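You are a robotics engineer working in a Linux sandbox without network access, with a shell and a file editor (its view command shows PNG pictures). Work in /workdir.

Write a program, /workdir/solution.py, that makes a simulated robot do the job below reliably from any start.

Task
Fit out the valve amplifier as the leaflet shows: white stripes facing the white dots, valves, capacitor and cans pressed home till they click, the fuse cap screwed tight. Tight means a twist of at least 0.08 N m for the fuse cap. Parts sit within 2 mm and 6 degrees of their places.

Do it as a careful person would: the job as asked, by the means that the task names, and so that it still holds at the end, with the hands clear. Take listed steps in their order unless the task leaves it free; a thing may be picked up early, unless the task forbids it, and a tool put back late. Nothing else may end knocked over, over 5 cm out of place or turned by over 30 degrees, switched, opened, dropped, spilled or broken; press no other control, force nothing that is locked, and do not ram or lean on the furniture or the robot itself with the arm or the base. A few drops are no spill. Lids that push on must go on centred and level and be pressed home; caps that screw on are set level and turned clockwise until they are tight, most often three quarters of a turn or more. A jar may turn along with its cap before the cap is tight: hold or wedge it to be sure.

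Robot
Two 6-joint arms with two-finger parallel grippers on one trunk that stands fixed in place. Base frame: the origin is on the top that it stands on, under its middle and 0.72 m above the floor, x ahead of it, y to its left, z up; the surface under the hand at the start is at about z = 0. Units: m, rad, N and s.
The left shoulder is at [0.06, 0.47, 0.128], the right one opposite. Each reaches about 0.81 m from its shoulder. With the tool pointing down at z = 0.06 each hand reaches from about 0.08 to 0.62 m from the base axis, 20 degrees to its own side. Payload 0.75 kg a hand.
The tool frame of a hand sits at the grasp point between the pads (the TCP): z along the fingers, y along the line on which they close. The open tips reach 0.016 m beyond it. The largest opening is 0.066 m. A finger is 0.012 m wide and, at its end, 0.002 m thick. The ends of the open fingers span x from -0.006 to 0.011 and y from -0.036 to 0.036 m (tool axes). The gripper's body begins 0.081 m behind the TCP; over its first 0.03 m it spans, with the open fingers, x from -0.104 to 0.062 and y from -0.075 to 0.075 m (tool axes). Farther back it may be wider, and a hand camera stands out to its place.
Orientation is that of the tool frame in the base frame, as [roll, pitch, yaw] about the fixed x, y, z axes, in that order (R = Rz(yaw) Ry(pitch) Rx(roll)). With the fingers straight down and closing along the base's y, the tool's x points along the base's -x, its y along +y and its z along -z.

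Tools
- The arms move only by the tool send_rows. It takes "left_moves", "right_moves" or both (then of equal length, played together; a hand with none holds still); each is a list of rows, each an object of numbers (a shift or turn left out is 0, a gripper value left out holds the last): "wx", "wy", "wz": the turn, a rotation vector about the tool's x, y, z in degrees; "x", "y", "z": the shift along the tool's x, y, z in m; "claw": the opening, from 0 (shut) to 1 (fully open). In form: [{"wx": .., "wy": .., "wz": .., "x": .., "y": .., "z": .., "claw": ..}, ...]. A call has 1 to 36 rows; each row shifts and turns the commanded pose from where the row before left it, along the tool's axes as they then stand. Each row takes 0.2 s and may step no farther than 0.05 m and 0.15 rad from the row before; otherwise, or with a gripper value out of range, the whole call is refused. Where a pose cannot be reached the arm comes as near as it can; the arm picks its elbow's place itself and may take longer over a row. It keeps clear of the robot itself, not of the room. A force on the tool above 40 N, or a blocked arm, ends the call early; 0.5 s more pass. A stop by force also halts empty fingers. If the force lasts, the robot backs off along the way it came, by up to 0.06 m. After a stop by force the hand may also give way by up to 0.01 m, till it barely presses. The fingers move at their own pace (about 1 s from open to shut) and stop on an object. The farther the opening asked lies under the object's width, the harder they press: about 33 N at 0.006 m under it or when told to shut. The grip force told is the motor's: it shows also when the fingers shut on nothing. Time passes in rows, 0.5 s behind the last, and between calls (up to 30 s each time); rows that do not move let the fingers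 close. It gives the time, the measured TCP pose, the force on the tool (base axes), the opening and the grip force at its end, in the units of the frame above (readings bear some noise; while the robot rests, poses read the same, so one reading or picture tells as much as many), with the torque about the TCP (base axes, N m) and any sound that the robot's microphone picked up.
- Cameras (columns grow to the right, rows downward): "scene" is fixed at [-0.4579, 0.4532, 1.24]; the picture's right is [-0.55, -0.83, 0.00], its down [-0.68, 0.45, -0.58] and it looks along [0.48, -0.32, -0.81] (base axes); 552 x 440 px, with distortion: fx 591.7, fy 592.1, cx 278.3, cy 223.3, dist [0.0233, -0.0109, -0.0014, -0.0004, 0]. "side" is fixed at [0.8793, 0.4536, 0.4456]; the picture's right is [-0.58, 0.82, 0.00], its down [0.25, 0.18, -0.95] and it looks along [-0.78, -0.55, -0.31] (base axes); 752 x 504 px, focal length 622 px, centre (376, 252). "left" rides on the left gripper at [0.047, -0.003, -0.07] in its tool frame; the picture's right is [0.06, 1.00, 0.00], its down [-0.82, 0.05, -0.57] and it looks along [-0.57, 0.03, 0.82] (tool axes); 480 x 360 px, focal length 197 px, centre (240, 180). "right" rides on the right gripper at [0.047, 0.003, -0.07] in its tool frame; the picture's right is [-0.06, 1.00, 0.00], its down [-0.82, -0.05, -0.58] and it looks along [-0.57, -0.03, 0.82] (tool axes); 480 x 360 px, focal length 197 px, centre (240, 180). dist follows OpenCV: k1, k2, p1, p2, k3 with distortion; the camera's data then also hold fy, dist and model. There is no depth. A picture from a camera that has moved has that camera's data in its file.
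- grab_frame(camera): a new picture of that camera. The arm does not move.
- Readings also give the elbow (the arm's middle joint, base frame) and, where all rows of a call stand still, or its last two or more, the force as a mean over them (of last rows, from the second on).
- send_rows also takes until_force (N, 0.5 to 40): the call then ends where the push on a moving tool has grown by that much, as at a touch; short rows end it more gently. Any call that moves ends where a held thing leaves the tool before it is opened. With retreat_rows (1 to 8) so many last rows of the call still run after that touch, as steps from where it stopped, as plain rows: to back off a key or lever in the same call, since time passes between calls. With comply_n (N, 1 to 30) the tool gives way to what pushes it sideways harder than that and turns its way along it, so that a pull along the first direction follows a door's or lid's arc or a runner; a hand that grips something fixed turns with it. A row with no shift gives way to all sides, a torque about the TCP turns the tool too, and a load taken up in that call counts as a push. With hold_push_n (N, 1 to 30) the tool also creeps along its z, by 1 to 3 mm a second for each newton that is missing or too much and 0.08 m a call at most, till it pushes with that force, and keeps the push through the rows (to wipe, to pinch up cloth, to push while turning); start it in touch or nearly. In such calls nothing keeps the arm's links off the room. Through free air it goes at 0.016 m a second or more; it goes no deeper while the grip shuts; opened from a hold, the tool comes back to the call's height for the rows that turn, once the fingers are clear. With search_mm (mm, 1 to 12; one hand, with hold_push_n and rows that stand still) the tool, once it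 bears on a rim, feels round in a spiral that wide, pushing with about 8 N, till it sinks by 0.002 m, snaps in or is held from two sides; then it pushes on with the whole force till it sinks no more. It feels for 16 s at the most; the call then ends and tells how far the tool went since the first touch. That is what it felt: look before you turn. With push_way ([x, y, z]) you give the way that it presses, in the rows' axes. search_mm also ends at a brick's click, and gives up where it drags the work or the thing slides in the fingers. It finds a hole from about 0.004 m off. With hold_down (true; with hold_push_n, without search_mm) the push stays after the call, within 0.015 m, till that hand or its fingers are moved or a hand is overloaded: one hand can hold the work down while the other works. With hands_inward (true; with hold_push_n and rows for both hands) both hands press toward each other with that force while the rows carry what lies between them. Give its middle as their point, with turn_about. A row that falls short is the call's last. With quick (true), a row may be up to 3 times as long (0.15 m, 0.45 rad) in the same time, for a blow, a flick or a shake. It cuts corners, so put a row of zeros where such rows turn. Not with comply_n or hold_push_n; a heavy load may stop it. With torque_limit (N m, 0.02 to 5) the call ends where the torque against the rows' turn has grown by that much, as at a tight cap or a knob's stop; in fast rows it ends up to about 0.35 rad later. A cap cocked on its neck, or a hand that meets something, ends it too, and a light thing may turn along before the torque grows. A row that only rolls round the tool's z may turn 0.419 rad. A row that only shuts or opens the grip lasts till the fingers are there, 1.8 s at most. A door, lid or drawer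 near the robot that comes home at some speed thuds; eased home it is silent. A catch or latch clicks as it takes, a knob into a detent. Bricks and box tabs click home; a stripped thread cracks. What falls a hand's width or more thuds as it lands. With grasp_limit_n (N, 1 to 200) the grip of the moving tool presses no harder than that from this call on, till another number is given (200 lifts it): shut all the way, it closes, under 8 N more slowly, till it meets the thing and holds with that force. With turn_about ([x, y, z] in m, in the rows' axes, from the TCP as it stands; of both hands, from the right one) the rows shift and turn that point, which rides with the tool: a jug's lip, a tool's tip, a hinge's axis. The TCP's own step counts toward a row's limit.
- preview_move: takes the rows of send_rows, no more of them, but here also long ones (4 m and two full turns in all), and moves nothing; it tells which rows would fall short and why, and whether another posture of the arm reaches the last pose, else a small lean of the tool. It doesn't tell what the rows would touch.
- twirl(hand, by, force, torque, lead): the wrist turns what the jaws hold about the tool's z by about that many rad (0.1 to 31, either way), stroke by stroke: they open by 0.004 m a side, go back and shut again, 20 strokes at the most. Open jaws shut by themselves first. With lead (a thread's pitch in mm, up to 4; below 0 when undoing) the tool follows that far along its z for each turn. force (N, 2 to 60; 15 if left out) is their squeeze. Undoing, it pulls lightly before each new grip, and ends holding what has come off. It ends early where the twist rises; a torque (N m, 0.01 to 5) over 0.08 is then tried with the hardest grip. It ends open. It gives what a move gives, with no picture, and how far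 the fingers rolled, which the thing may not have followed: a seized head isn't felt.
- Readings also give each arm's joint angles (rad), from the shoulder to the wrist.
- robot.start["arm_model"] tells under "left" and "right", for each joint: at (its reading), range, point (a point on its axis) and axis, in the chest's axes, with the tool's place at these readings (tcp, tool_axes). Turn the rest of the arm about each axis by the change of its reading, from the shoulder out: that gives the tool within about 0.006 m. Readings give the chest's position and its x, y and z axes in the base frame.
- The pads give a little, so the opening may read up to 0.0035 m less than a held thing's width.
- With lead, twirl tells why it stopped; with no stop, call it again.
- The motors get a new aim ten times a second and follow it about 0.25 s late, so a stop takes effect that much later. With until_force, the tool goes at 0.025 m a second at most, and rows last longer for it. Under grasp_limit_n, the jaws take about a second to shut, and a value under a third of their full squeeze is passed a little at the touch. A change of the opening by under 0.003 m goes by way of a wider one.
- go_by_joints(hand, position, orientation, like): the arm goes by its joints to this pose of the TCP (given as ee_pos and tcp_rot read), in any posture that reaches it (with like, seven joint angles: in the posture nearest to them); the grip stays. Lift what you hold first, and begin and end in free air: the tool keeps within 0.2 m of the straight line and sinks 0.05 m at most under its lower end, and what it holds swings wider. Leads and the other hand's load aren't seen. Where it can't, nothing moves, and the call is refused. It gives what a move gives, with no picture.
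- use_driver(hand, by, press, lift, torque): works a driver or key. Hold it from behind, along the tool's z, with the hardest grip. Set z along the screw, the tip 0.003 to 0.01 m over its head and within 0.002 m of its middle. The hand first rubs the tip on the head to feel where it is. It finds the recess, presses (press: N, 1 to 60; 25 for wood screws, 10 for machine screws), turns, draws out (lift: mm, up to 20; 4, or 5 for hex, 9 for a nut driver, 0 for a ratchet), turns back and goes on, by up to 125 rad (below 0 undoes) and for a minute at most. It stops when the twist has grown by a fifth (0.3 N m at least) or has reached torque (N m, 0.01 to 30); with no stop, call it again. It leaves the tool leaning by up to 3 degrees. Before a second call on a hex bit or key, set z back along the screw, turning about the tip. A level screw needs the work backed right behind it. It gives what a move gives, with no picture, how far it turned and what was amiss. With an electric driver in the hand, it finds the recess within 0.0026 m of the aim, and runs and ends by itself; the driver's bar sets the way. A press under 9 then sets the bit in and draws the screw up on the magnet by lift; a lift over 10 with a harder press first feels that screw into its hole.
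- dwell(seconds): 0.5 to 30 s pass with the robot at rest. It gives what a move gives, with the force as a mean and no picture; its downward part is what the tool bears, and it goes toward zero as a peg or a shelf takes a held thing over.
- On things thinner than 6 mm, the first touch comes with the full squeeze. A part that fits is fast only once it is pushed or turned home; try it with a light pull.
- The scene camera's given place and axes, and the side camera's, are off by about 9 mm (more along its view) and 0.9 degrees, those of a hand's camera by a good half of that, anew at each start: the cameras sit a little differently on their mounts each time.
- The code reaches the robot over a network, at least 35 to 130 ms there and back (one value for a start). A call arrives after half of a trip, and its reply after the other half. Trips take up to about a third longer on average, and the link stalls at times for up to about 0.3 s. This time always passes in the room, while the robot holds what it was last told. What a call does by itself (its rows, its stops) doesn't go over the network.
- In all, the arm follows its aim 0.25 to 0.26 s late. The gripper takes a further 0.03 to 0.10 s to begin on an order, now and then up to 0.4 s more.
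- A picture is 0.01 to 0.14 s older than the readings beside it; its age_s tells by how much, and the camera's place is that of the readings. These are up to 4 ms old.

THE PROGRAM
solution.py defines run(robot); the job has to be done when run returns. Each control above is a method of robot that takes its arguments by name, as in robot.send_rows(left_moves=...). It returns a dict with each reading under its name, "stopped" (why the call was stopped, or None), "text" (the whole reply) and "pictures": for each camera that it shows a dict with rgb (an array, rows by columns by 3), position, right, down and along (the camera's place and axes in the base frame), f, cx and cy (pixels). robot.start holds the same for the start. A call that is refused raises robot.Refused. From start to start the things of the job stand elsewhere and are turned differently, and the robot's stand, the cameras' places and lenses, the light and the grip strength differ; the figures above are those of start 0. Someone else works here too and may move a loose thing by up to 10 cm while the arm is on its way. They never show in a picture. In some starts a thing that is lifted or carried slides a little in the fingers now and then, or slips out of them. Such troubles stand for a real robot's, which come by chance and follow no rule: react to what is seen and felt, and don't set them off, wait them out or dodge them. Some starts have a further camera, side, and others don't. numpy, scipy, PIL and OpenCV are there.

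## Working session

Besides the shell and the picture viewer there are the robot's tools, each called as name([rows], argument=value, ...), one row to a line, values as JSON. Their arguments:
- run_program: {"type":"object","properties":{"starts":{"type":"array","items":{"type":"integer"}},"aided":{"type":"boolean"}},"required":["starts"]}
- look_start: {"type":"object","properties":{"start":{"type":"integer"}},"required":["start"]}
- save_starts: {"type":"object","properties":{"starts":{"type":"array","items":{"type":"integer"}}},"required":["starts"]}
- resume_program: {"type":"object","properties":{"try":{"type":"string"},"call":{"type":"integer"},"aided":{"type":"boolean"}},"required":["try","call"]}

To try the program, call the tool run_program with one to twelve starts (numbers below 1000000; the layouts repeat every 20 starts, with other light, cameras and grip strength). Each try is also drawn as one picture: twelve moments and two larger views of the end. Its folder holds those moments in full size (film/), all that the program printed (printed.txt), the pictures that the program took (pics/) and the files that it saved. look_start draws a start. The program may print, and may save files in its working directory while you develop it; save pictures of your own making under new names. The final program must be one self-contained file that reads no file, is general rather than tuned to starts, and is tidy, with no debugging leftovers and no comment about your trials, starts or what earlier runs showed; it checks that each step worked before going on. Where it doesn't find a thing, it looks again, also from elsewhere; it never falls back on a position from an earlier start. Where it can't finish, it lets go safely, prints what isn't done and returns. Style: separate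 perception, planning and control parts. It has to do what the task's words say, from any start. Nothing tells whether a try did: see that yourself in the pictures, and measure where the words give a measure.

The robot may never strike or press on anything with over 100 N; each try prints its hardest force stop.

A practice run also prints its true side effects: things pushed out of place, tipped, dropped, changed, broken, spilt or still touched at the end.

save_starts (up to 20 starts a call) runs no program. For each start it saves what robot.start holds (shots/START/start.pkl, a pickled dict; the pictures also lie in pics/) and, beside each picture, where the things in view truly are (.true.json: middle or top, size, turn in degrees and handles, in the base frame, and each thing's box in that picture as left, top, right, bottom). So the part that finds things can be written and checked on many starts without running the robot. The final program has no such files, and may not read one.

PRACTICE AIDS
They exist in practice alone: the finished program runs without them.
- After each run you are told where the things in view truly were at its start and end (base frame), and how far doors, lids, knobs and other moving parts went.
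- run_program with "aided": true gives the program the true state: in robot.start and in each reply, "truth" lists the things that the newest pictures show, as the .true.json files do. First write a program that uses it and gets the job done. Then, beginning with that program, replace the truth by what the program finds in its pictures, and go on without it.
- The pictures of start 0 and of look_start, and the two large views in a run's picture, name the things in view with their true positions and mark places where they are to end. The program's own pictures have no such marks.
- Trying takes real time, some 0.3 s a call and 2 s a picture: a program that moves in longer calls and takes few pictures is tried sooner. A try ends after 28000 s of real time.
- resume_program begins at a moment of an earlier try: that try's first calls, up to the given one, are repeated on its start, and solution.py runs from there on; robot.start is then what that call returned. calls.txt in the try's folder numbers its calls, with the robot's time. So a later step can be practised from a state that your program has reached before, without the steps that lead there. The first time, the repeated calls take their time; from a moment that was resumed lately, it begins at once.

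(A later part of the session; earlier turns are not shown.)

```bash
cd /workdir && cat src/40_scene.py
```

```text
# ---------------------------------------------------------------------------
# Perception: what lies where, as each hand sees it.
# ---------------------------------------------------------------------------

class Fixture:
    """The chassis or a board, with the parts that stand on it or near it."""

    def __init__(self, name, shape, top, kit=(), room=np.inf):
        self.name, self.shape, self.top = name, shape, top * MM
        self.room = room * MM  # how far behind its middle a hand may go
        self.pose = None       # where a camera last saw it
        self.moves = 0         # how often it was missed there
        self.parts = []
        for kind, foot in kit:
            Part(kind, self, foot)

    def shown(self):
        return [(self.shape, np.eye(4))] + [(p.shape, p.place) for p in self.parts if not p.lost]

    def gap(self, points):
        """How far points of its own frame lie outside its footprint."""
        return norm(np.maximum(abs(points[..., :2]) - abs(self.shape.points[:, :2]).max(0), 0))


class Part:
    """A loose part; place is its pose on its host, which is a fixture or a hand's eye."""

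    def __init__(self, kind, board, foot):
        self.kind, self.host = kind, None
        self.board, self.home = board, shift(*np.array(foot) * MM)
        self.stripe_seen = False  # whether place has been turned to the stripe
        self.put(board, self.home)

    @property
    def shape(self):
        return self.kind.side_shape if self.fallen else self.kind.shape

    def put(self, host, place, fallen=False):
        if self.host is not None:
            self.host.parts.remove(self)
        host.parts.append(self)
        self.host, self.place, self.lost = host, place, False
        self.fallen = fallen                # whether it lies on its side or has been picked up so
        self.seat, self.fast = None, False  # the leaflet's seat that it is in, and whether it is home there

    def lose(self, host, place):
        """Marks it as missing, to be looked for round that place."""
        self.put(host, place)
        self.lost, self.stripe_seen = True, False


def visible_edges(shown, others, eye):
    """Edges of the shown (shape, pose) pairs that none of these or of the others hides from the eye."""
    points, tangents, owners = [], [], []
    for k, (shape, where) in enumerate(shown):
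        p, t = shape.outline(apply(inverse(where), eye))
        points.append(apply(where, p))
        tangents.append(t @ where[:3, :3].T)
        owners.append(np.full(len(p), k))
    points, tangents, owners = np.vstack(points), np.vstack(tangents), np.concatenate(owners)
    seen = np.ones(len(points), bool)
    for k, (shape, where) in enumerate(shown + others):
        back = inverse(where)
        seen &= (owners == k) | ~shape.hides(apply(back, points), apply(back, eye), 0.3 * MM)
    return points[seen], tangents[seen]


def fit_shapes(view, shown, others, guess, covariance, starts=3):
    """Fits the frame that carries the shown shapes. guess and others are given in the readings' frame."""
    to_camera = inverse(view.camera)
    others = [(shape, to_camera @ where) for shape, where in others]

    def edges(where):
        back = inverse(where)
        return visible_edges(shown, [(shape, back @ other) for shape, other in others], back[:3, 3])

    fit = Fitter([(view.picture, edges)], to_camera @ guess, covariance).fit(starts)
    fit.pose = view.camera @ fit.pose
    fit.covariance = np.linalg.solve(np.eye(6) + covariance @ fit.information, covariance)
    return fit


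def search_plane(view, shown, plane, extent, step, turns, keep, allowed=None):
    """The likeliest distinct poses of the shown shapes, slid by up to extent along a plane and turned.

    allowed tells which of some points on the plane are worth trying.
    """
    picture, to_camera = view.picture, inverse(view.camera) @ plane
    eye = inverse(to_camera)[:3, 3]
    grid = lambda ticks: np.array([(x, y, 0.0) for x in ticks for y in ticks])
    tile, tiles = grid((np.arange(16) - 7.5) * step), int(np.ceil(extent / (16 * step) - 0.5))
    blur = 2 + step * picture.focal[0] / norm(eye)
    found = []
    for centre in grid(np.arange(-tiles, tiles + 1) * 16 * step):
        offsets = tile[allowed(apply(plane, centre + tile))] if allowed else tile
        if not len(offsets):
            continue
        for quarter, angles in itertools.groupby(turns, lambda angle: round(angle / (90 * DEG))):
            points, tangents = visible_edges(shown, [], apply(turn(z=-quarter * 90 * DEG), eye - centre))
            n = 1 + len(points) // 130
            for angle in angles:
                where = to_camera @ flat(*centre[:2], angle)
                seen = apply(where, points[::n])
                normals = picture.normals(seen, tangents[::n] @ where[:3, :3].T)
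                pixels = picture.project(seen + (offsets @ to_camera[:3, :3].T)[:, None])
                merit = ((picture.closeness(pixels, normals, blur) - 0.25) * picture.shows(pixels)).mean(1)
                found.append((merit.max(), *(centre + offsets[merit.argmax()])[:2], angle))
    best = []
    for _, x, y, angle in sorted(found, reverse=True):
        if len(best) < keep and all(np.hypot(x - a, y - b) > 5 * step or np.cos(angle - c) < 0 for a, b, c in best):
            best.append((x, y, angle))
    return [plane @ flat(*place) for place in best]


def find_stripe(view, where, others):
    """By how much a valve's stripe is turned from its frame's -y, and how plainly its two edges show."""
    angles = np.arange(-180, 180) * DEG
    outward = np.c_[np.sin(angles), -np.cos(angles), 0 * angles]
    rings = (15.8, 30.5), (16.5, 30.5), (17, 29), (17, 26), (17, 23)  # over the base's rim and down its wall
    points = apply(where, [(outward * r + (0, 0, z)) * MM for r, z in rings])
    pixels = view.picture.project(apply(inverse(view.camera), points))
    eye = view.camera[:3, 3]
    towards = apply(inverse(where), eye) * (1, 1, 0)
    seen = (outward @ towards > 18 * MM + 0.1 * norm(towards)) & view.picture.shows(pixels).all(0)
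    for shape, other in others:
        seen &= ~shape.hides(apply(inverse(other), points[2]), apply(inverse(other), eye))
    around = lambda values, low, high: np.mean([np.roll(values, -k) for k in range(low, high + 1)], 0)
    white = np.log(view.picture.colours(pixels).min(2) + 15).mean(0)
    step = around(white, 1, 5) - around(white, -5, -1)
    up, down = np.maximum(np.roll(step, 12), 0), np.maximum(-np.roll(step, -12), 0)
    contrast = np.sqrt(up * down) * (around(seen, -17, 17) == 1)
    k = contrast.argmax()
    weight = np.maximum(np.roll(up + down, 6 - k)[:13] - 0.6 * (up + down)[k], 1e-9)
    return angles[k] + weight @ np.arange(-6, 7) * DEG / weight.sum(), contrast[k]


class View:
    """A picture of a hand camera and the tool pose read with it."""

    def __init__(self, picture, tool, mount):
        self.picture, self.tool, self.camera = picture, tool, tool @ mount
        self.changed = np.ones(picture.blocked.shape, bool)  # where something new may show

    def novel(self, points):
        return self.changed[self.picture.index(self.picture.project(apply(inverse(self.camera), points)))]

    def blank(self, things):
        """Blocks out the edges of known things, (shape, pose) pairs, so that they pass for nothing else."""
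        points, tangents = visible_edges(things, [], self.camera[:3, 3])
        ends = apply(inverse(self.camera), np.stack([points - 2.5 * MM * tangents, points + 2.5 * MM * tangents], 1))
        lines = np.rint(self.picture.project(ends[ends[..., 2].min(1) > 20 * MM])).astype(np.int32)
        self.picture.blocked |= cv2.polylines(np.zeros(self.picture.blocked.shape, np.uint8), lines, False, 1, 3) > 0


Shot = collections.namedtuple("Shot", "data tool opening")
Sighting = collections.namedtuple("Sighting", "evidence support middle host place fallen")


def lying(kind):
    """The pose of a part on its side, over the origin, with its x pointing down."""
    return shift(z=kind.radius) @ turn(y=90 * DEG) @ shift(z=-kind.height / 2)


def loose_spread(kind, tilt, play=None):
    """Covariance of a part's twist where it may be tilted about its middle and off by play, or else lies."""
    lever = adjoint(shift(z=kind.height / 2))
    return lever @ spread(play or [kind.radius / 6, 3 * MM, 3 * MM], [tilt, tilt, 0]) @ lever.T


class Track:
    """A fixture's pose in the frame of one arm's readings.

    The readings are off by an error that changes slowly with the posture. The track takes that
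    error in, and grows less sure of it as the arm moves.
    """

    def __init__(self, where, covariance, tool, moves):
        self.pose, self.covariance, self.tool, self.moves = where, covariance, tool, moves

    def covariance_at(self, tool):
        step = to_twist(inverse(self.tool) @ tool)
        way, angle = norm(step[:3]), norm(step[3:])
        drift = spread(0.5 * MM + 0.02 * way + 0.003 * angle, 0.2 * DEG + 0.06 * way + 0.01 * angle)
        lever = adjoint(inverse(self.pose) @ tool)
        return self.covariance + lever @ drift @ lever.T


class Eye:
    """A hand camera: how it is mounted, where it sees the fixtures, and what the hand holds."""

    def __init__(self, arm, first_picture, fixtures):
        self.arm, self.fixtures = arm, fixtures
        self.tracks, self.parts = {}, []
        self.shot = None  # the latest
        self.given_mount = inverse(arm.tool) @ Picture(first_picture).given_pose
        self.mount = self.given_mount

    def calibrate(self, shots):
        """Finds the camera's true place from the fingers' outlines in some shots."""
        lever = adjoint(self.given_mount)
        covariance = lever @ spread(4.5 * MM, 0.4 * DEG) @ lever.T
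        views = []
        for data, _, opening in shots:
            floor = int(0.4 * np.median(data["rgb"][20:120]))  # blanks the edges within the dark fingers
            shape = fingers_shape(opening)
            views.append((Picture(dict(data, rgb=np.maximum(data["rgb"], floor))),
                          lambda where, shape=shape: (shape.points, shape.tangents)))
        fit = Fitter(views, inverse(self.given_mount), covariance).fit(6)
        self.mount = inverse(fit.pose)
        return fit.support

    def view(self, data, tool, opening):
        picture = Picture(data)
        mask = np.zeros(picture.blocked.shape, np.uint8)
        for side in 1, -1:
            corners = apply(inverse(self.mount), finger_corners(opening, side) * MM)
            near, far, near_end, far_end = picture.project(corners)
            outline = [near, far, far + 8 * (far_end - far), near + 12 * (near_end - near)]
            cv2.fillPoly(mask, [np.array(outline, np.int32)], 1)
        picture.blocked = cv2.dilate(mask, np.ones((7, 7) if opening > 10 * MM else (1, 1))) > 0
        return View(picture, tool, self.mount)

    def look(self):
        self.shot = Shot(self.arm.grab(), self.arm.tool, self.arm.opening)
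        return self.view(*self.shot)

    def knows(self, fixture):
        return fixture in self.tracks and self.tracks[fixture].moves == fixture.moves

    def layout(self):
        """The fixtures' poses: from this camera where it is up to date, else as last seen by either."""
        return {f: self.tracks[f].pose if self.knows(f) else f.pose for f in self.fixtures if f.pose is not None}

    def where(self, thing):
        """The pose of a part or a seat in the frame of this arm's readings."""
        return (self.arm.tool if thing.host is self else self.layout()[thing.host]) @ thing.place

    def solids(self, without):
        """Shapes and poses of all known things but those named."""
        layout = self.layout()
        parts = [p for host in [self, *layout] for p in host.parts if not p.lost and p not in without]
        return ([(f.shape, where) for f, where in layout.items() if f not in without]
                + [(p.shape, self.where(p)) for p in parts])

    def ground(self, point):
        """The fixture nearest to a point, and the place under the point on that fixture or the table."""
        local = {f: apply(inverse(where), point) for f, where in self.layout().items()}
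        host = min(local, key=lambda f: f.gap(local[f]))
        return host, shift(*local[host][:2], 0 if host.gap(local[host]) else host.top)

    def _fit_fixture(self, fixture, view, guess, covariance):
        return fit_shapes(view, fixture.shown(), self.solids([fixture, *fixture.parts]), guess, covariance)

    def _fit_part(self, part, view, guess, covariance):
        return fit_shapes(view, [(part.shape, np.eye(4))], self.solids([part]), guess, covariance)

    def _track(self, fixture, view, fit):
        correction = self.arm.level(fit.pose[:3, 2])
        view.tool, view.camera, fixture.pose = (correction @ m for m in (view.tool, view.camera, fit.pose))
        self.tracks[fixture] = Track(fixture.pose, fit.covariance, view.tool, fixture.moves)

    def find(self, fixture, view):
        """Searches the table under the hand for a fixture that roughly faces the robot."""
        plane = flat(*view.tool[:2, 3], -90 * DEG)
        guesses = search_plane(view, fixture.shown(), plane, 0.15, 4 * MM, np.arange(-42, 43, 3) * DEG, 4)
        covariance = spread([7 * MM, 7 * MM, 10 * MM], [3 * DEG, 3 * DEG, 2 * DEG])
        fit = max((self._fit_fixture(fixture, view, guess, covariance) for guess in guesses),
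                  key=lambda fit: (fit.support - 0.3) * fit.count)
        found = fit.support > 0.52 and fit.count > 300
        if found:
            self._track(fixture, view, fit)
        return found

    def follow(self, fixture, view):
        """Brings a fixture's track up to date if it is in view; False if it isn't where it was."""
        track = self.tracks[fixture]
        fit = self._fit_fixture(fixture, view, track.pose, track.covariance_at(view.tool))
        if fit.count >= 80:
            if fit.support < 0.42:
                fixture.moves += 1
                return False
            self._track(fixture, view, fit)
        return True

    def _guesses(self, part, view, extent, fallen):
        """Hosts and poses at which a lost part may stand or lie, within extent of its last place."""
        kind, layout, known, chassis = part.kind, self.layout(), self.solids([part]), self.fixtures[0]
        shown = (kind.side_shape, lying(kind)) if fallen else (kind.shape, np.eye(4))
        turns = np.arange(0, 360 if fallen else 1, 10) * DEG
        for level in BOARD / 2, DECK:
            def likely(points):
                tops = points + (0, 0, 2 * kind.radius if fallen else kind.height)
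                hidden = [shape.hides(apply(inverse(where), tops), apply(inverse(where), view.camera[:3, 3]))
                          for shape, where in known]
                on_deck = chassis.gap(apply(inverse(layout[chassis]), points)) == 0
                return ~np.any(hidden, 0) & (on_deck == (level == DECK)) & (view.novel(tops) | (not fallen))

            plane = layout[part.host] @ shift(*part.place[:2, 3], level * MM)
            for guess in search_plane(view, [shown], plane, extent, 2.5 * MM, turns, 8, likely):
                host, place = self.ground(guess[:3, 3])
                yield host, layout[host] @ place @ turn(z=heading(inverse(layout[host]) @ guess)) @ shown[1]

    def spot(self, part, view, extent):
        """Where a lost part may stand or lie within extent of its last place, the likeliest sighting first."""
        kind, known, last = part.kind, self.solids([part]), self.where(part)[:3, 3]
        view.blank(known)
        found = []
        for fallen, shape, covariance in ((False, kind.shape, spread([4 * MM, 4 * MM, 0], 0)),
                                          (True, kind.side_shape, loose_spread(kind, 7 * DEG))):
            for host, guess in self._guesses(part, view, extent, fallen):
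                fit = fit_shapes(view, [(shape, np.eye(4))], known, guess, covariance, starts=1)
                axis = apply(fit.pose, np.outer(np.linspace(0, kind.height, 9), (0, 0, 1)))
                middle, to_host = axis[4], inverse(self.layout()[host])
                near = norm((middle - last)[:2]) < extent + 10 * MM and apply(to_host, middle)[1] < host.room
                if near and fit.count > 15 and fit.support > 0.45:
                    evidence = (fit.support - 0.35) * fit.count * max(view.novel(axis).mean(), 0.25)
                    found.append(Sighting(evidence, fit.support, middle, host, to_host @ fit.pose, fallen))
        return sorted(found, key=lambda sighting: -sighting.evidence)

    def _refine(self, part, fit, support):
        if fit.support > support:
            part.place = part.place @ inverse(self.where(part)) @ fit.pose
        return fit.support > support

    def check_standing(self, part, view):
        """Refines the place of a standing part; False if it doesn't show there."""
        lever = adjoint(inverse(part.place))
        drift = np.diag(lever @ self.tracks[part.host].covariance_at(view.tool) @ lever.T)[:3] ** 0.5
        covariance = spread(np.maximum(drift - 1 * MM, 0) + (1.5 * MM, 1.5 * MM, 0), 0)
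        return self._refine(part, self._fit_part(part, view, self.where(part), covariance), 0.42)

    def check_loose(self, part, view, play=None):
        """Refines the pose of a part that stands on nothing; False if it doesn't show there."""
        covariance = loose_spread(part.kind, 3 * DEG, play)
        return self._refine(part, self._fit_part(part, view, self.where(part), covariance), 0.42)

    def check_held(self, part, view):
        """Measures how a part sits between the pads, in which it can slide down and swing."""
        def fit_with(sag, slide, swing):
            where = shift(*view.tool[:3, 2] * sag) @ self.where(part)
            lever = adjoint(inverse(where) @ view.tool @ shift(z=FINGERTIP - 5 * MM))
            covariance = spread([1.2 * MM, 0.5 * MM, slide], [0.7 * DEG, swing, 0])
            return self._fit_part(part, view, where, lever @ covariance @ lever.T)

        fit = fit_with(0, 1.5 * MM, 2 * DEG)
        if fit.support < 0.75:
            slid = fit_with(part.kind.height / 8, part.kind.height / 8, 4 * DEG if fit.support > 0.45 else 8 * DEG)
            if (slid.support - fit.support) * fit.count > 3:
                fit = slid
        return self._refine(part, fit, 0.45)

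    def check_stripe(self, part, view):
        """Turns a valve's frame to its stripe if this view shows it plainly."""
        angle, contrast = find_stripe(view, self.where(part), self.solids([part]))
        if contrast > 0.19:
            part.place = part.place @ turn(z=angle)
            part.stripe_seen = True
```

```bash
cd /workdir && cat src/50_plan.py src/60_arm.py
```

```text
# ---------------------------------------------------------------------------
# Planning: the leaflet's steps, grasps, routes and the choice of hand.
# ---------------------------------------------------------------------------

class Seat:
    """A place for a part's foot on a fixture, given in millimetres.

    On its way down the foot has to pass the heights in gates, the last of which is the rim that it
    enters. hold tells what keeps the part there; push is the force that takes it home, in newtons.
    """

    def __init__(self, label, kind, host, foot, gates, hold=None, push=5):
        self.label, self.kind, self.host, self.hold, self.push = label, kind, host, hold, push
        self.place, self.gates = shift(*np.array(foot) * MM), np.array(gates) * MM


def leaflet(chassis):
    """The seats in the order in which the leaflet fills them."""
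    steps = [("rectifier", RECTIFIER, OCTAL_SOCKETS[0], 1, [11], "click", 12),
             ("middle output valve", OUTPUT, OCTAL_SOCKETS[1], 1, [11], "click", 12),
             ("right output valve", OUTPUT, OCTAL_SOCKETS[2], 1, [11], "click", 12),
             ("capacitor", CAPACITOR, RING, 0, [12.3], "click", 16),
             ("fuse", FUSE, FUSE_HOLDER, 0, [20], "bore", 5),
             ("fuse cap", CAP, FUSE_HOLDER, 13, [19, 7], "thread", 5)]
    row = list(zip(("left", "middle", "right"), NOVAL_SOCKETS))
    steps += [(side + " preamp valve", PREAMP, at, 3.3, [7], "click", 12) for side, at in row]
    steps += [(side + " can", CAN, at, 0, [56.5, 10.2], "click", 12) for side, at in row]
    return [Seat(label, kind, chassis, (*at, DECK + z), *rest) for label, kind, at, z, *rest in steps]


def waiting_places(part, chassis):
    """Where a part can be stood: its place on its board, spots on the deck and on the table before it."""
    foot = part.home[:3, 3] / MM
    rim = part.board.shape.top_near(np.array([foot]) * MM, 0) / MM - foot[2]
    spots = [(part.board, foot, max(rim, 3))]
    spots += [(chassis, spot, 3) for spot in ((-26, -10, DECK), (28, -10, DECK), (-50, -115, 0), (0, -115, 0))]
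    return [Seat("waiting " + part.kind.name, part.kind, host, spot, [gate]) for host, spot, gate in spots]


def pointing_down(x, y, z, pitch=0.0):
    return shift(x, y, z) @ turn(y=np.pi + pitch)


def grasp(kind, yaw=0.0):
    """The tool's pose on a part: from above, with the camera on the stripe's side or turned from there."""
    centring = 0 if kind is CAP else 2 * MM  # the pads' middle; the cap has to turn about the tool's axis
    return turn(z=yaw) @ from_axes([(0, -1, 0), (-1, 0, 0), (0, 0, -1)], (0, centring, kind.grip + FINGERTIP))


def grasps_across(kind):
    """Poses of the tool on a lying part. The first three are near its foot and leave its top free."""
    depth = min(kind.radius, 6 * MM)  # of the fingertips under the part's axis
    lean = 24 * DEG * kind.radius / RECTIFIER.radius
    return [shift(z=share * kind.height) @ turn(z=roll) @ turn(y=(90 + pitch) * DEG) @ turn(z=flip)
            @ shift(z=depth - FINGERTIP) for pitch, share, flip, roll
            in itertools.product((0, 25, -25), (0.2, 0.5, 0.75), (0, np.pi), (0, lean, -lean))]


def laying_pose(eye, part, side):
    """The tool's pose that lays the part which it holds on the open table behind the chassis."""
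    chassis = eye.layout()[eye.fixtures[0]]
    spot = flat(chassis[1, 3] - side * 40 * MM, 175 * MM, (1 - side) * 90 * DEG)
    return chassis @ spot @ lying(part.kind) @ inverse(part.place)


def meeting_poses(side):
    """For passing a part in mid-air: the giver's tool, and how the taker's tool is turned on the part."""
    return shift(0.26, 0, 0.22) @ turn(z=-side * 90 * DEG) @ pointing_down(0, 0, 0, -45 * DEG), -side * 50 * DEG


def clearing(kind):
    """How far the hand rises from its grasp till the fingertips are over the part."""
    return kind.height - kind.grip + 14 * MM


def gape(part):
    """How wide the fingers open to come down round a part."""
    return part.kind.width + (12 if part.fallen else 18) * MM


def headroom(eye, tool, part):
    """How far the open hand could sink from a pose before it meets a known thing other than that part."""
    room, solids = np.inf, eye.solids([part])
    for *at, radius in hand_bulges(gape(part)):
        point = apply(tool, [at])
        for shape, where in solids:
            if top := shape.top_near(apply(inverse(where), point), radius):
                room = min(room, point[0, 2] - where[2, 3] - top)
    return room


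def roomiest(eye, part, grasps):
    """The number of the first of some grasps that keeps the hand off the things round a part."""
    return np.argmax([min(headroom(eye, eye.where(part) @ hold, part), 0) for hold in grasps])


def lifted_clear(eye, tool, part):
    """A pose over a part, raised as far as the things round it call for."""
    return shift(z=max(12 * MM - headroom(eye, tool, part), 0)) @ tool


def survey_poses(x, y):
    """Poses from which to look for a fixture: over a spot, then from around it."""
    return [pointing_down(x + dx, y + dy, z, 20 * DEG)
            for dx, dy, z in ((0, 0, 0.23), (0, -0.07, 0.25), (0, 0.07, 0.25), (-0.05, 0, 0.21), (0.03, 0, 0.28))]


class Workspace:
    """How far an arm has to stretch with its tool pointing down."""

    def __init__(self, start, name):
        model = start["arm_model"][name]
        shoulder, elbow, wrist = (np.array(model["point"][k]) for k in (1, 3, 5))
        self.shoulder = shoulder + start["chest position"]
        self.length = norm(elbow - shoulder) + norm(wrist - elbow)
        self.hand = norm(np.array(model["tcp"]) - wrist)

    def stretch(self, tool):
        return norm(tool[:3, 3] + (0, 0, self.hand) - self.shoulder) / self.length

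    def outward(self, tool):
        way = (tool[:3, 3] - self.shoulder) * (1, 1, 0)
        return way / norm(way)

    def twist(self, tool):
        """How far the wrist is turned from its middle, where the camera is on the shoulder's side."""
        x, y, _ = self.outward(tool)
        return heading(turn(z=-np.arctan2(y, x)) @ tool @ turn(y=np.pi))


def clear_height(eye, start, end):
    """The lowest height of the TCP at which the hand and its load pass over all between two poses."""
    path = np.linspace(start[:3, 3], end[:3, 3], 40)
    bulges = [(55 * MM, FINGERTIP), (75 * MM, FINGERTIP - 45 * MM)]  # radius and depth under the TCP
    bulges += [(part.kind.height, 45 * MM) if part.fallen else (part.kind.radius + 14 * MM, part.place[2, 3])
               for part in eye.parts]
    height = 0.0
    for fixture, where in eye.layout().items():
        points = apply(inverse(where), path)
        floor = np.max(path[:, 2] - points[:, 2])
        for radius, depth in bulges:
            tops = [fixture.shape.top_near(points, radius)]
            tops += [part.place[2, 3] + part.kind.height for part in fixture.parts
                     if norm(points[:, :2] - part.place[:2, 3]).min() < radius + part.kind.radius]
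            height = max(height, floor + max(tops) + depth)
    return height + 18 * MM


def route(eye, start, end):
    """The way across at a clear height, from over the start to over the end."""
    height = max(clear_height(eye, start, end), min(start[2, 3], end[2, 3]))
    first, last = (shift(z=max(height - where[2, 3], 0)) @ where for where in (start, end))
    twist = eye.arm.workspace.twist
    if abs(twist(first) - twist(last)) > 160 * DEG:  # the shortest turn may lead into the wrist's stop
        return [first, first @ turn(z=twist(first)), last]
    return [first, last]


# ---------------------------------------------------------------------------
# Control: moving one arm by its readings.
# ---------------------------------------------------------------------------

class Trouble(Exception):
    """A step didn't go as it should."""


class Arm:
    """One arm, its latest readings and the sounds heard while it moved."""

    def __init__(self, robot, name):
        self.robot, self.name = robot, name
        self.workspace = Workspace(robot.start, name)
        self.sounds, self.shut = [], False
        self.lean = np.eye(3)  # turns the orientation that the motors tell into the true one
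        self._read(robot.start)

    def _read(self, reply):
        value = lambda key: np.array(reply[f"{self.name}_{key}"], float)
        self.tool = pose(self.lean @ Rotation.from_euler("xyz", value("tcp_rot")).as_matrix(), value("ee_pos"))
        self.opening, self.push = float(value("gripper_width")), value("wrist_force")[2]
        self.stopped = reply.get("stopped")
        self._listen(reply)

    def _listen(self, reply):
        self.sounds += re.findall("[a-z]+", str(reply.get("heard") or ""))

    def level(self, up):
        """Corrects the readings, by which a level thing was seen with that normal. Returns the correction."""
        at = shift(*self.tool[:3, 3])
        correction = at @ turn(*np.cross(up, (0, 0, 1))) @ inverse(at)
        self.lean, self.tool = correction[:3, :3] @ self.lean, correction @ self.tool
        return correction

    def grab(self):
        reply = self.robot.grab_frame(camera=self.name)
        self._listen(reply)
        return reply["pictures"][self.name]

    def send(self, rows, **options):
        try:
            self._read(self.robot.send_rows(**{self.name + "_moves": rows}, **options))
        except self.robot.Refused as refusal:
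            raise Trouble(f"the {self.name} arm refused a move: {refusal}") from None
        if "claw" in rows[0]:
            self.shut = rows[0]["claw"] == 0

    def _rows(self, start, end, stride):
        """Rows that lead straight from one pose to another."""
        start, end = (pose(self.lean.T @ m[:3, :3], m[:3, 3]) for m in (start, end))
        way = to_twist(inverse(start) @ end)
        count = int(np.ceil(max(norm(way[:3]) / stride, norm(way[3:]) / 0.14) - 1e-3))
        poses = [from_twist(way * k) for k in np.linspace(0, 1, count + 1)]
        steps = [to_twist(inverse(a) @ b) for a, b in zip(poses, poses[1:])]
        return [dict(zip(("x", "y", "z", "wx", "wy", "wz"), np.r_[s[:3], s[3:] / DEG].tolist())) for s in steps]

    def move(self, *targets, stride=0.03, opening=None):
        """Goes from the pose read through the targets, resting a moment at each."""
        path = [self.tool, *targets]
        rows = [row for a, b in zip(path, path[1:]) for row in self._rows(a, b, stride) + [{}]]
        if opening is not None:
            rows[0]["claw"] = min(opening / OPENING, 1.0)
        for k in range(0, len(rows), 36):
            self.send(rows[k:k + 36])
            if self.stopped:
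                raise Trouble(self.stopped)

    def settle(self, target, sideways, vertical, tries, stride=0.015):
        """Moves and corrects till the reading is near the target; soft joints stop short at first."""
        for _ in range(tries):
            error = to_twist(inverse(self.tool) @ target)
            level = abs(error[2]) < vertical
            if level and norm(error[:2]) < sideways and norm(error[3:]) < 1.2 * DEG:
                return
            self.move(target @ shift(z=-error[2] * level), stride=stride)

    def feed(self, target, rim):
        """Comes down to the target in short steps, each of which takes out the sideways error.

        The tool passes the height rim over the target only when it is well centred. It stops early
        at a click or when it is held up.
        """
        lag = 0.0  # how far the command has gone on without the tool
        for step in range(30):
            error, height = to_twist(inverse(self.tool) @ target), self.tool[2, 3]
            if error[2] < 0 or "snap" in self.sounds or lag > 18 * MM or (lag > 5 * MM and self.push > 20):
                return
            down = 3 * MM
            if error[2] > rim and norm(error[:2]) > 0.8 * MM and step < 10:
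                down = np.clip(error[2] - rim - 2 * MM, 0, down)
            self.move(target @ shift(z=down - error[2]))
            lag = max(lag + down - (height - self.tool[2, 3]), 0)

    def draw(self, start, height):
        """Lifts straight up from a pose, in short steps till the joints' slack is taken up."""
        for _ in range(8):
            risen = to_twist(inverse(start) @ self.tool)
            if -risen[2] > 4 * MM and norm(risen[:2]) < 1 * MM or -risen[2] > 12 * MM:
                break
            self.move(start @ shift(z=risen[2] - 3 * MM))
        self.move(start @ shift(z=-height), stride=0.015)

    def rise(self, target):
        """Goes up after a descent, first taking up the joints' slack, which would swing the tool inward."""
        slack = shift(*self.workspace.outward(self.tool) * 2.5 * MM + (0, 0, 6 * MM))
        self.move(slack @ self.tool, slack @ target, stride=0.012)

    def grip(self, opening):
        self.send([{"claw": min(opening / OPENING, 1.0)}])
        if self.shut:
            self.send([{}])

    def _bear(self, rows, force, **options):
        down = self.tool[:3, :3].T @ self.lean @ (0, 0, -1)
        self.send(rows, hold_push_n=force, push_way=down.tolist(), **options)

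    def press(self, force):
        """Pushes down till the tool sinks no more."""
        for _ in range(6):
            height = self.tool[2, 3]
            self._bear([{}] * 8, force)
            if height - self.tool[2, 3] < 1 * MM or "snap" in self.sounds:
                return

    def seek(self, force):
        """Pushes down, feeling round for the hole if the load lands on its rim."""
        self._bear([{}] * 8, force, search_mm=4)

    def roll(self, angle, step, **options):
        """Turns the tool about its axis; positive is clockwise from above."""
        count = min(int(np.ceil(abs(angle) / step)), 35)
        self.send([{"wz": angle / count / DEG} for _ in range(count)] + [{}], **options)
```

```bash
cd /workdir && cat src/70_hand.py
```

```text
# ---------------------------------------------------------------------------
# Control: what a hand can do by sight and touch.
# ---------------------------------------------------------------------------

class Hand:
    """An arm with its camera. Each skill checks its outcome and raises Trouble if that is amiss."""

    STROKE = 75 * DEG  # how far the hand turns to either side when it screws
    FUMBLES = 2        # after so many setbacks with one grasp the part is stood down and taken anew

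    def __init__(self, robot, name, chassis, boards):
        self.arm = Arm(robot, name)
        self.eye = Eye(self.arm, robot.start["pictures"][name], [chassis, *boards.values()])
        self.chassis, self.board, self.side = chassis, boards[name], 1 if name == "left" else -1
        self.album = []    # shots of the survey, to tell later what has changed
        self.fumbles = 0   # setbacks with the present grasp

    @property
    def load(self):
        return self.eye.parts[0] if self.eye.parts else None

    # Moving about

    def travel(self, end, opening=None):
        self.arm.move(*route(self.eye, self.arm.tool, end), end, opening=None if self.load else opening)

    def rest(self):
        """Makes room for the other hand."""
        self.travel(pointing_down(0.25, 0.3 * self.side, 0.21))

    def recover(self):
        """Gets clear after a setback, keeping hold of the load if it is still in the fingers."""
        if self.load:
            self.fumbles += 1
            self.arm.grip(0)
            if self.arm.opening < 2 * MM:
                self.load.lose(*self.eye.ground(self.arm.tool[:3, 3]))
        elif self.arm.shut and self.arm.opening > 2 * MM:
            self.arm.grip(self.arm.opening + 15 * MM)
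        if self.arm.tool[2, 3] < 0.19:
            self.arm.rise(shift(z=min(0.07, 0.2 - self.arm.tool[2, 3])) @ self.arm.tool)

    # Looking

    def views(self, x, y):
        """Looks down on a spot from one pose after another."""
        for where in survey_poses(x, y):
            self.travel(shift(z=30 * MM if self.load else 0) @ where, opening=OPENING)
            yield self.eye.look()

    def survey(self):
        """Calibrates the camera on the fingers, then finds the chassis and this side's board."""
        album = []
        for where, opening in zip(survey_poses(0.28, 0.28 * self.side), np.array([66, 30, 48, 22, 57]) * MM):
            self.travel(where, opening)
            self.arm.grip(opening)
            self.eye.look()
            album.append(self.eye.shot)
            if len(album) >= 3 and self.eye.calibrate(album) > 0.55:
                break
        else:
            raise Trouble(f"the {self.arm.name} camera doesn't show the fingers")
        for fixture in self.chassis, self.board:
            self.find(fixture)
            album.append(self.eye.shot)
        self.album = album

    def find(self, fixture):
        """Looks for a fixture unless its place is known: where it was last seen, else on its side."""
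        if self.eye.knows(fixture):
            return
        x, y = (0.21, 0.0) if fixture is self.chassis else (0.24, 0.27 * self.side)
        if fixture.pose is not None:
            x, y = fixture.pose[:2, 3]
        if fixture is self.chassis:
            y = y / 2 + 0.06 * self.side
        if not any(self.eye.find(fixture, view) for view in self.views(min(x + 0.05, 0.3), y)):
            raise Trouble(f"the {fixture.name} can't be found")

    def hints(self, part):
        """Where a lost part may be, and whether fallen: on its board, or where the survey's views have changed."""
        last = self.eye.where(part)[:3, 3]
        if part.host is part.board:
            yield apply(self.eye.layout()[part.board] @ part.home, (0, 0, part.kind.height / 2)), False
        for shot in sorted(self.album, key=lambda shot: norm(shot.tool[:3, 3] - last - (30 * MM, 0, 0))):
            self.travel(shot.tool, shot.opening)
            self.arm.settle(shot.tool, 2 * MM, 3 * MM, 3)
            view = self.follow(part.host, self.eye.look())
            view.changed = view.picture.changes(Picture(shot.data))
            yield from [(hint.middle, hint.fallen) for hint in self.eye.spot(part, view, 0.22)[:2] if hint.evidence > 5]

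    def search(self, part):
        """Looks closely at each spot where a lost part may be; next time it looks elsewhere."""
        self.find(part.host)
        last, tried = (part.host, part.place), []
        for middle, fallen in self.hints(part):
            if all(norm(middle - other) > 6 * MM for other in tried):
                tried.append(middle)
                part.lose(*self.eye.ground(middle))
                self.find(part.host)
                above = shift(z=part.kind.height + 45 * MM) @ pointing_down(*self.eye.where(part)[:3, 3])
                self.travel(lifted_clear(self.eye, above, part), gape(part) + 15 * MM)
                for seen in self.eye.spot(part, self.follow(part.host, self.eye.look()), 10 * MM)[:1]:
                    as_hinted = seen.fallen == fallen and norm(seen.middle - middle) < 8 * MM
                    if seen.support > 0.5 and (as_hinted or seen.evidence > 20):
                        return part.put(seen.host, seen.place, seen.fallen)
                part.lose(*last)
        part.lose(*((self.chassis, shift(z=DECK * MM)) if part.host is part.board else (part.board, part.home)))
        raise Trouble(f"the {part.kind.name} can't be found")

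    def follow(self, fixture, view):
        if not self.eye.follow(fixture, view):
            raise Trouble(f"the {fixture.name} isn't where it was")
        return view

    def look_at(self, part):
        view = self.follow(part.host, self.eye.look())
        check = self.eye.check_loose if part.fallen else self.eye.check_standing
        if not part.seat and not check(part, view):
            part.lose(part.host, part.place)
            raise Trouble(f"the {part.kind.name} isn't where it was")
        return view

    def look_at_load(self, seat):
        self.check_load(self.follow(seat.host, self.eye.look()), strict=seat.hold is not None)

    def check_load(self, view, strict=True):
        """Measures how the load sits in the fingers. To be fitted it has to sit well; to be stood down, not."""
        part = self.load
        self.feel(part)
        seen = self.eye.check_held(part, view)
        if seen and part.kind.striped and not part.fallen:
            self.eye.check_stripe(part, view)
        if strict and not seen:
            raise Trouble(f"the {part.kind.name} doesn't sit in the fingers as it did")
        if strict and part.place[2, 3] > grasp(part.kind)[2, 3] + 7 * MM:
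            self.fumbles = self.FUMBLES
            raise Trouble(f"the {part.kind.name} has slid down in the fingers")

    def feel(self, part, slack=0.5):
        """Checks that the fingers' opening suits the part, which may be too narrow by a share of its width."""
        if not part.kind.width * (1 - slack) - 1.5 * MM < self.arm.opening < 2 * part.kind.radius + 2 * MM:
            raise Trouble(f"the {part.kind.name} isn't in the fingers")

    # Taking hold

    def over(self, part, hold, height=0.0):
        """The tool's pose that far back from a grasp on a part."""
        return self.eye.where(part) @ hold @ shift(z=-height)

    def hover(self, part, hold):
        """Goes over a part with open fingers and looks at it."""
        self.find(part.host)
        self.travel(lifted_clear(self.eye, self.over(part, hold, clearing(part.kind) + 18 * MM), part), gape(part))
        return self.look_at(part)

    def face_stripe(self, valve):
        """Turns a valve's frame to its stripe, looking from all round if need be."""
        for side in np.array([0, -45, 45, 115, 180, -115]) * DEG:
            back = shift(x=0 if valve.stripe_seen else 30 * MM)
            self.eye.check_stripe(valve, self.hover(valve, grasp(valve.kind, side) @ back))
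            if valve.stripe_seen:
                return
        valve.place = valve.place @ turn(z=80 * DEG)  # held in the hand, it shows another side each time

    def descend(self, part, hold):
        if headroom(self.eye, self.over(part, hold), part) < -12 * MM:
            raise Trouble(f"the hand has no room round the {part.kind.name}")
        self.arm.settle(self.over(part, hold, clearing(part.kind)), 3 * MM, 12 * MM, 3, stride=0.03)
        self.arm.move(self.over(part, hold, 2 * MM), stride=0.015)

    def close_on(self, part, hold):
        self.look_at(part)
        self.arm.settle(self.over(part, hold), 1.1 * MM, 2 * MM, 5)
        self.arm.grip(0)
        self.feel(part, slack=0.25 if part.fallen else 0.1)

    def lift(self, part, place):
        """Lifts a gripped part, which sits at that place in the tool's frame."""
        origin = self.eye.where(part) @ inverse(place)
        part.put(self.eye, place, part.fallen)
        self.arm.draw(origin, 50 * MM)
        self.check_load(self.eye.look())

    def pick(self, part):
        hold, yaws = grasp(part.kind), np.array([0, -30, 30, -60, 60, -90, 90]) * DEG
        if part.kind.striped:
            self.face_stripe(part)
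        else:
            self.hover(part, hold)
        part.place = part.place @ turn(z=yaws[roomiest(self.eye, part, [grasp(part.kind, yaw) for yaw in yaws])])
        part.stripe_seen = False  # to be read again in the hand, as closing fingers may roll a valve
        self.descend(part, hold)
        self.close_on(part, hold)
        self.fumbles = 0
        place = inverse(self.arm.tool) @ self.eye.where(part)
        self.lift(part, shift(y=-apply(place, (0, 0, part.kind.grip))[1]) @ place)

    def yaw(self, part):
        """How far the tool is turned from the plain grasp on a standing part."""
        return heading(inverse(self.eye.where(part)) @ self.arm.tool @ inverse(grasp(part.kind)))

    def let_go(self, part):
        self.arm.grip(part.kind.width + 15 * MM)
        self.arm.rise(self.over(part, grasp(part.kind, self.yaw(part)), clearing(part.kind) + 3 * MM))

    # Standing a fallen part up again

    def gather(self, part):
        """Picks up a part that lies on its side."""
        grasps = grasps_across(part.kind)
        choice = roomiest(self.eye, part, grasps)
        self.hover(part, grasps[choice])
        self.descend(part, grasps[choice])
        self.close_on(part, grasps[choice])
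        self.fumbles = 0 if choice < 3 else self.FUMBLES  # with its top not free it is first laid in the open
        self.lift(part, inverse(grasps[choice]))

    def lay_down(self):
        tool = laying_pose(self.eye, self.load, self.side)
        self.travel(shift(z=40 * MM) @ tool)
        self.arm.settle(shift(z=5 * MM) @ tool, 4 * MM, 4 * MM, 3)
        self.arm.press(2)
        self.load.lose(*self.eye.ground(tool[:3, 3]))
        self.back_off()

    def back_off(self):
        self.arm.grip(self.arm.opening + 20 * MM)
        self.arm.move(self.arm.tool @ shift(z=-70 * MM), stride=0.015)

    def offer(self):
        """Holds a fallen part out. Returns its place on the chassis' frame, turned for the other hand's grasp."""
        tool, yaw = meeting_poses(self.side)
        self.travel(tool)
        self.check_load(self.eye.look())
        where, across = self.eye.where(self.load), self.arm.tool[:3, 1]
        where = from_axes([across, np.cross(where[:3, 2], across), where[:3, 2]], where[:3, 3])
        return inverse(self.eye.layout()[self.chassis]) @ where @ turn(z=yaw)

    def accept(self, part):
        """Takes a part by its top out of the other hand."""
        hold = grasp(part.kind)
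        self.travel(self.over(part, hold, clearing(part.kind) + 25 * MM), gape(part) + 6 * MM)
        for height, play in (clearing(part.kind), 8 * MM), (4 * MM, 3 * MM), (0, 2 * MM):
            if not self.eye.check_loose(part, self.eye.look(), play):
                raise Trouble(f"the {part.kind.name} doesn't show in the other hand")
            self.arm.settle(self.over(part, hold, height), 1.5 * MM, 2 * MM, 4)
        self.arm.grip(0)
        self.feel(part, slack=0.15)
        part.put(self.eye, inverse(hold))
        self.fumbles = self.FUMBLES  # to be stood down and taken anew

    # Fitting

    def seating(self, seat, height):
        """The tool's pose that holds the load that height above a seat."""
        return self.eye.where(seat) @ shift(z=height) @ inverse(self.load.place)

    def offset(self, seat):
        """The load's pose in the frame of a seat."""
        return inverse(self.eye.where(seat)) @ self.eye.where(self.load)

    def carry(self, seat):
        """Brings the load over a seat, looking before it comes down; to the back row it goes from the front."""
        self.find(seat.host)
        front = 70 * MM if seat.hold and seat.place[1, 3] > 0 else 0
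        end = shift(*self.eye.where(seat)[:3, 1] * -front) @ self.seating(seat, seat.gates[0] + 22 * MM)
        self.arm.move(*route(self.eye, self.arm.tool, end))
        self.look_at_load(seat)
        if front:
            self.travel(self.seating(seat, seat.gates[0] + 22 * MM))

    def insert(self, seat):
        """Threads the load through the seat's gates and pushes it home."""
        part, clicks = self.load, seat.hold == "click"
        stops = [*seat.gates[:-1] - 3 * MM, -3 * MM if clicks else 2 * MM]
        for gate, stop in zip(seat.gates, stops):
            self.arm.settle(self.seating(seat, gate + 10 * MM), 2 * MM, 4 * MM, 3)
            self.look_at_load(seat)
            if seat.hold and part.kind.striped and not part.stripe_seen:
                raise Trouble(f"the stripe of the {seat.label} can't be seen")
            self.arm.feed(self.seating(seat, stop), gate - stop)
        if not clicks:
            self.arm.press(seat.push)
        if seat.gates[-1] > 5 * MM and self.offset(seat)[2, 3] > 4 * MM:
            self.arm.seek(seat.push)
        self.look_at_load(seat)
        if self.offset(seat)[2, 3] > (4 if seat.hold else 8) * MM:
            raise Trouble(f"the {seat.label} doesn't go in")
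        if clicks:
            self.confirm_click(seat)

    def confirm_click(self, seat):
        if "snap" not in self.arm.sounds:
            self.arm.press(seat.push + 6)
            self.look_at_load(seat)
        offset = self.offset(seat)
        if "snap" not in self.arm.sounds or "pop" in self.arm.sounds:
            raise Trouble(f"the {seat.label} didn't click home cleanly")
        if norm(offset[:2, 2]) > 4 * DEG:
            raise Trouble(f"the {seat.label} sits askew")
        if seat.kind.striped and abs(heading(offset)) > 4 * DEG:
            raise Trouble(f"the stripe of the {seat.label} is off its dot")

    def screw(self, cap):
        """Turns the gripped cap clockwise, stroke by stroke, till two strokes in a row find it tight."""
        tight = False
        for _ in range(14):
            angle, step, limit = (50 * DEG, 0.1, 0.14) if tight else (self.yaw(cap) + self.STROKE, 0.2, 0.12)
            self.arm.roll(angle, step, torque_limit=limit, hold_push_n=3)
            stopped = "torque" in (self.arm.stopped or "")
            self.feel(cap, slack=0.1)
            if tight and stopped:
                return
            tight = stopped
            self.arm.grip(CAP.width + 12 * MM)
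            self.arm.roll(self.yaw(cap) - self.STROKE, 0.4)
            self.close_on(cap, grasp(CAP, self.STROKE))
        raise Trouble("the fuse cap doesn't get tight")

    def deliver(self, seat):
        """Puts the load into a seat, makes it fast there and lets go."""
        part = self.load
        self.carry(seat)
        self.insert(seat)
        offset = self.offset(seat)
        stray = (0, 0) if seat.hold else offset[:2, 3]
        part.put(seat.host, seat.place @ flat(*stray, heading(offset)))
        if seat.hold in ("click", "thread"):
            part.seat = seat
            if seat.hold == "thread":
                self.screw(part)
            part.fast = True
        self.let_go(part)
        if seat.hold == "bore":
            self.look_at(part)
            part.seat, part.fast = seat, True

    def refasten(self, part):
        """Takes hold of a part in its seat and presses it home or screws it tight."""
        hold = grasp(part.kind, self.STROKE if part.seat.hold == "thread" else 0.0)
        self.hover(part, hold)
        self.descend(part, hold)
        self.close_on(part, hold)
        if part.seat.hold == "thread":
            self.screw(part)
        else:
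            self.arm.press(part.seat.push + 2)
        part.fast = True
        self.let_go(part)
```

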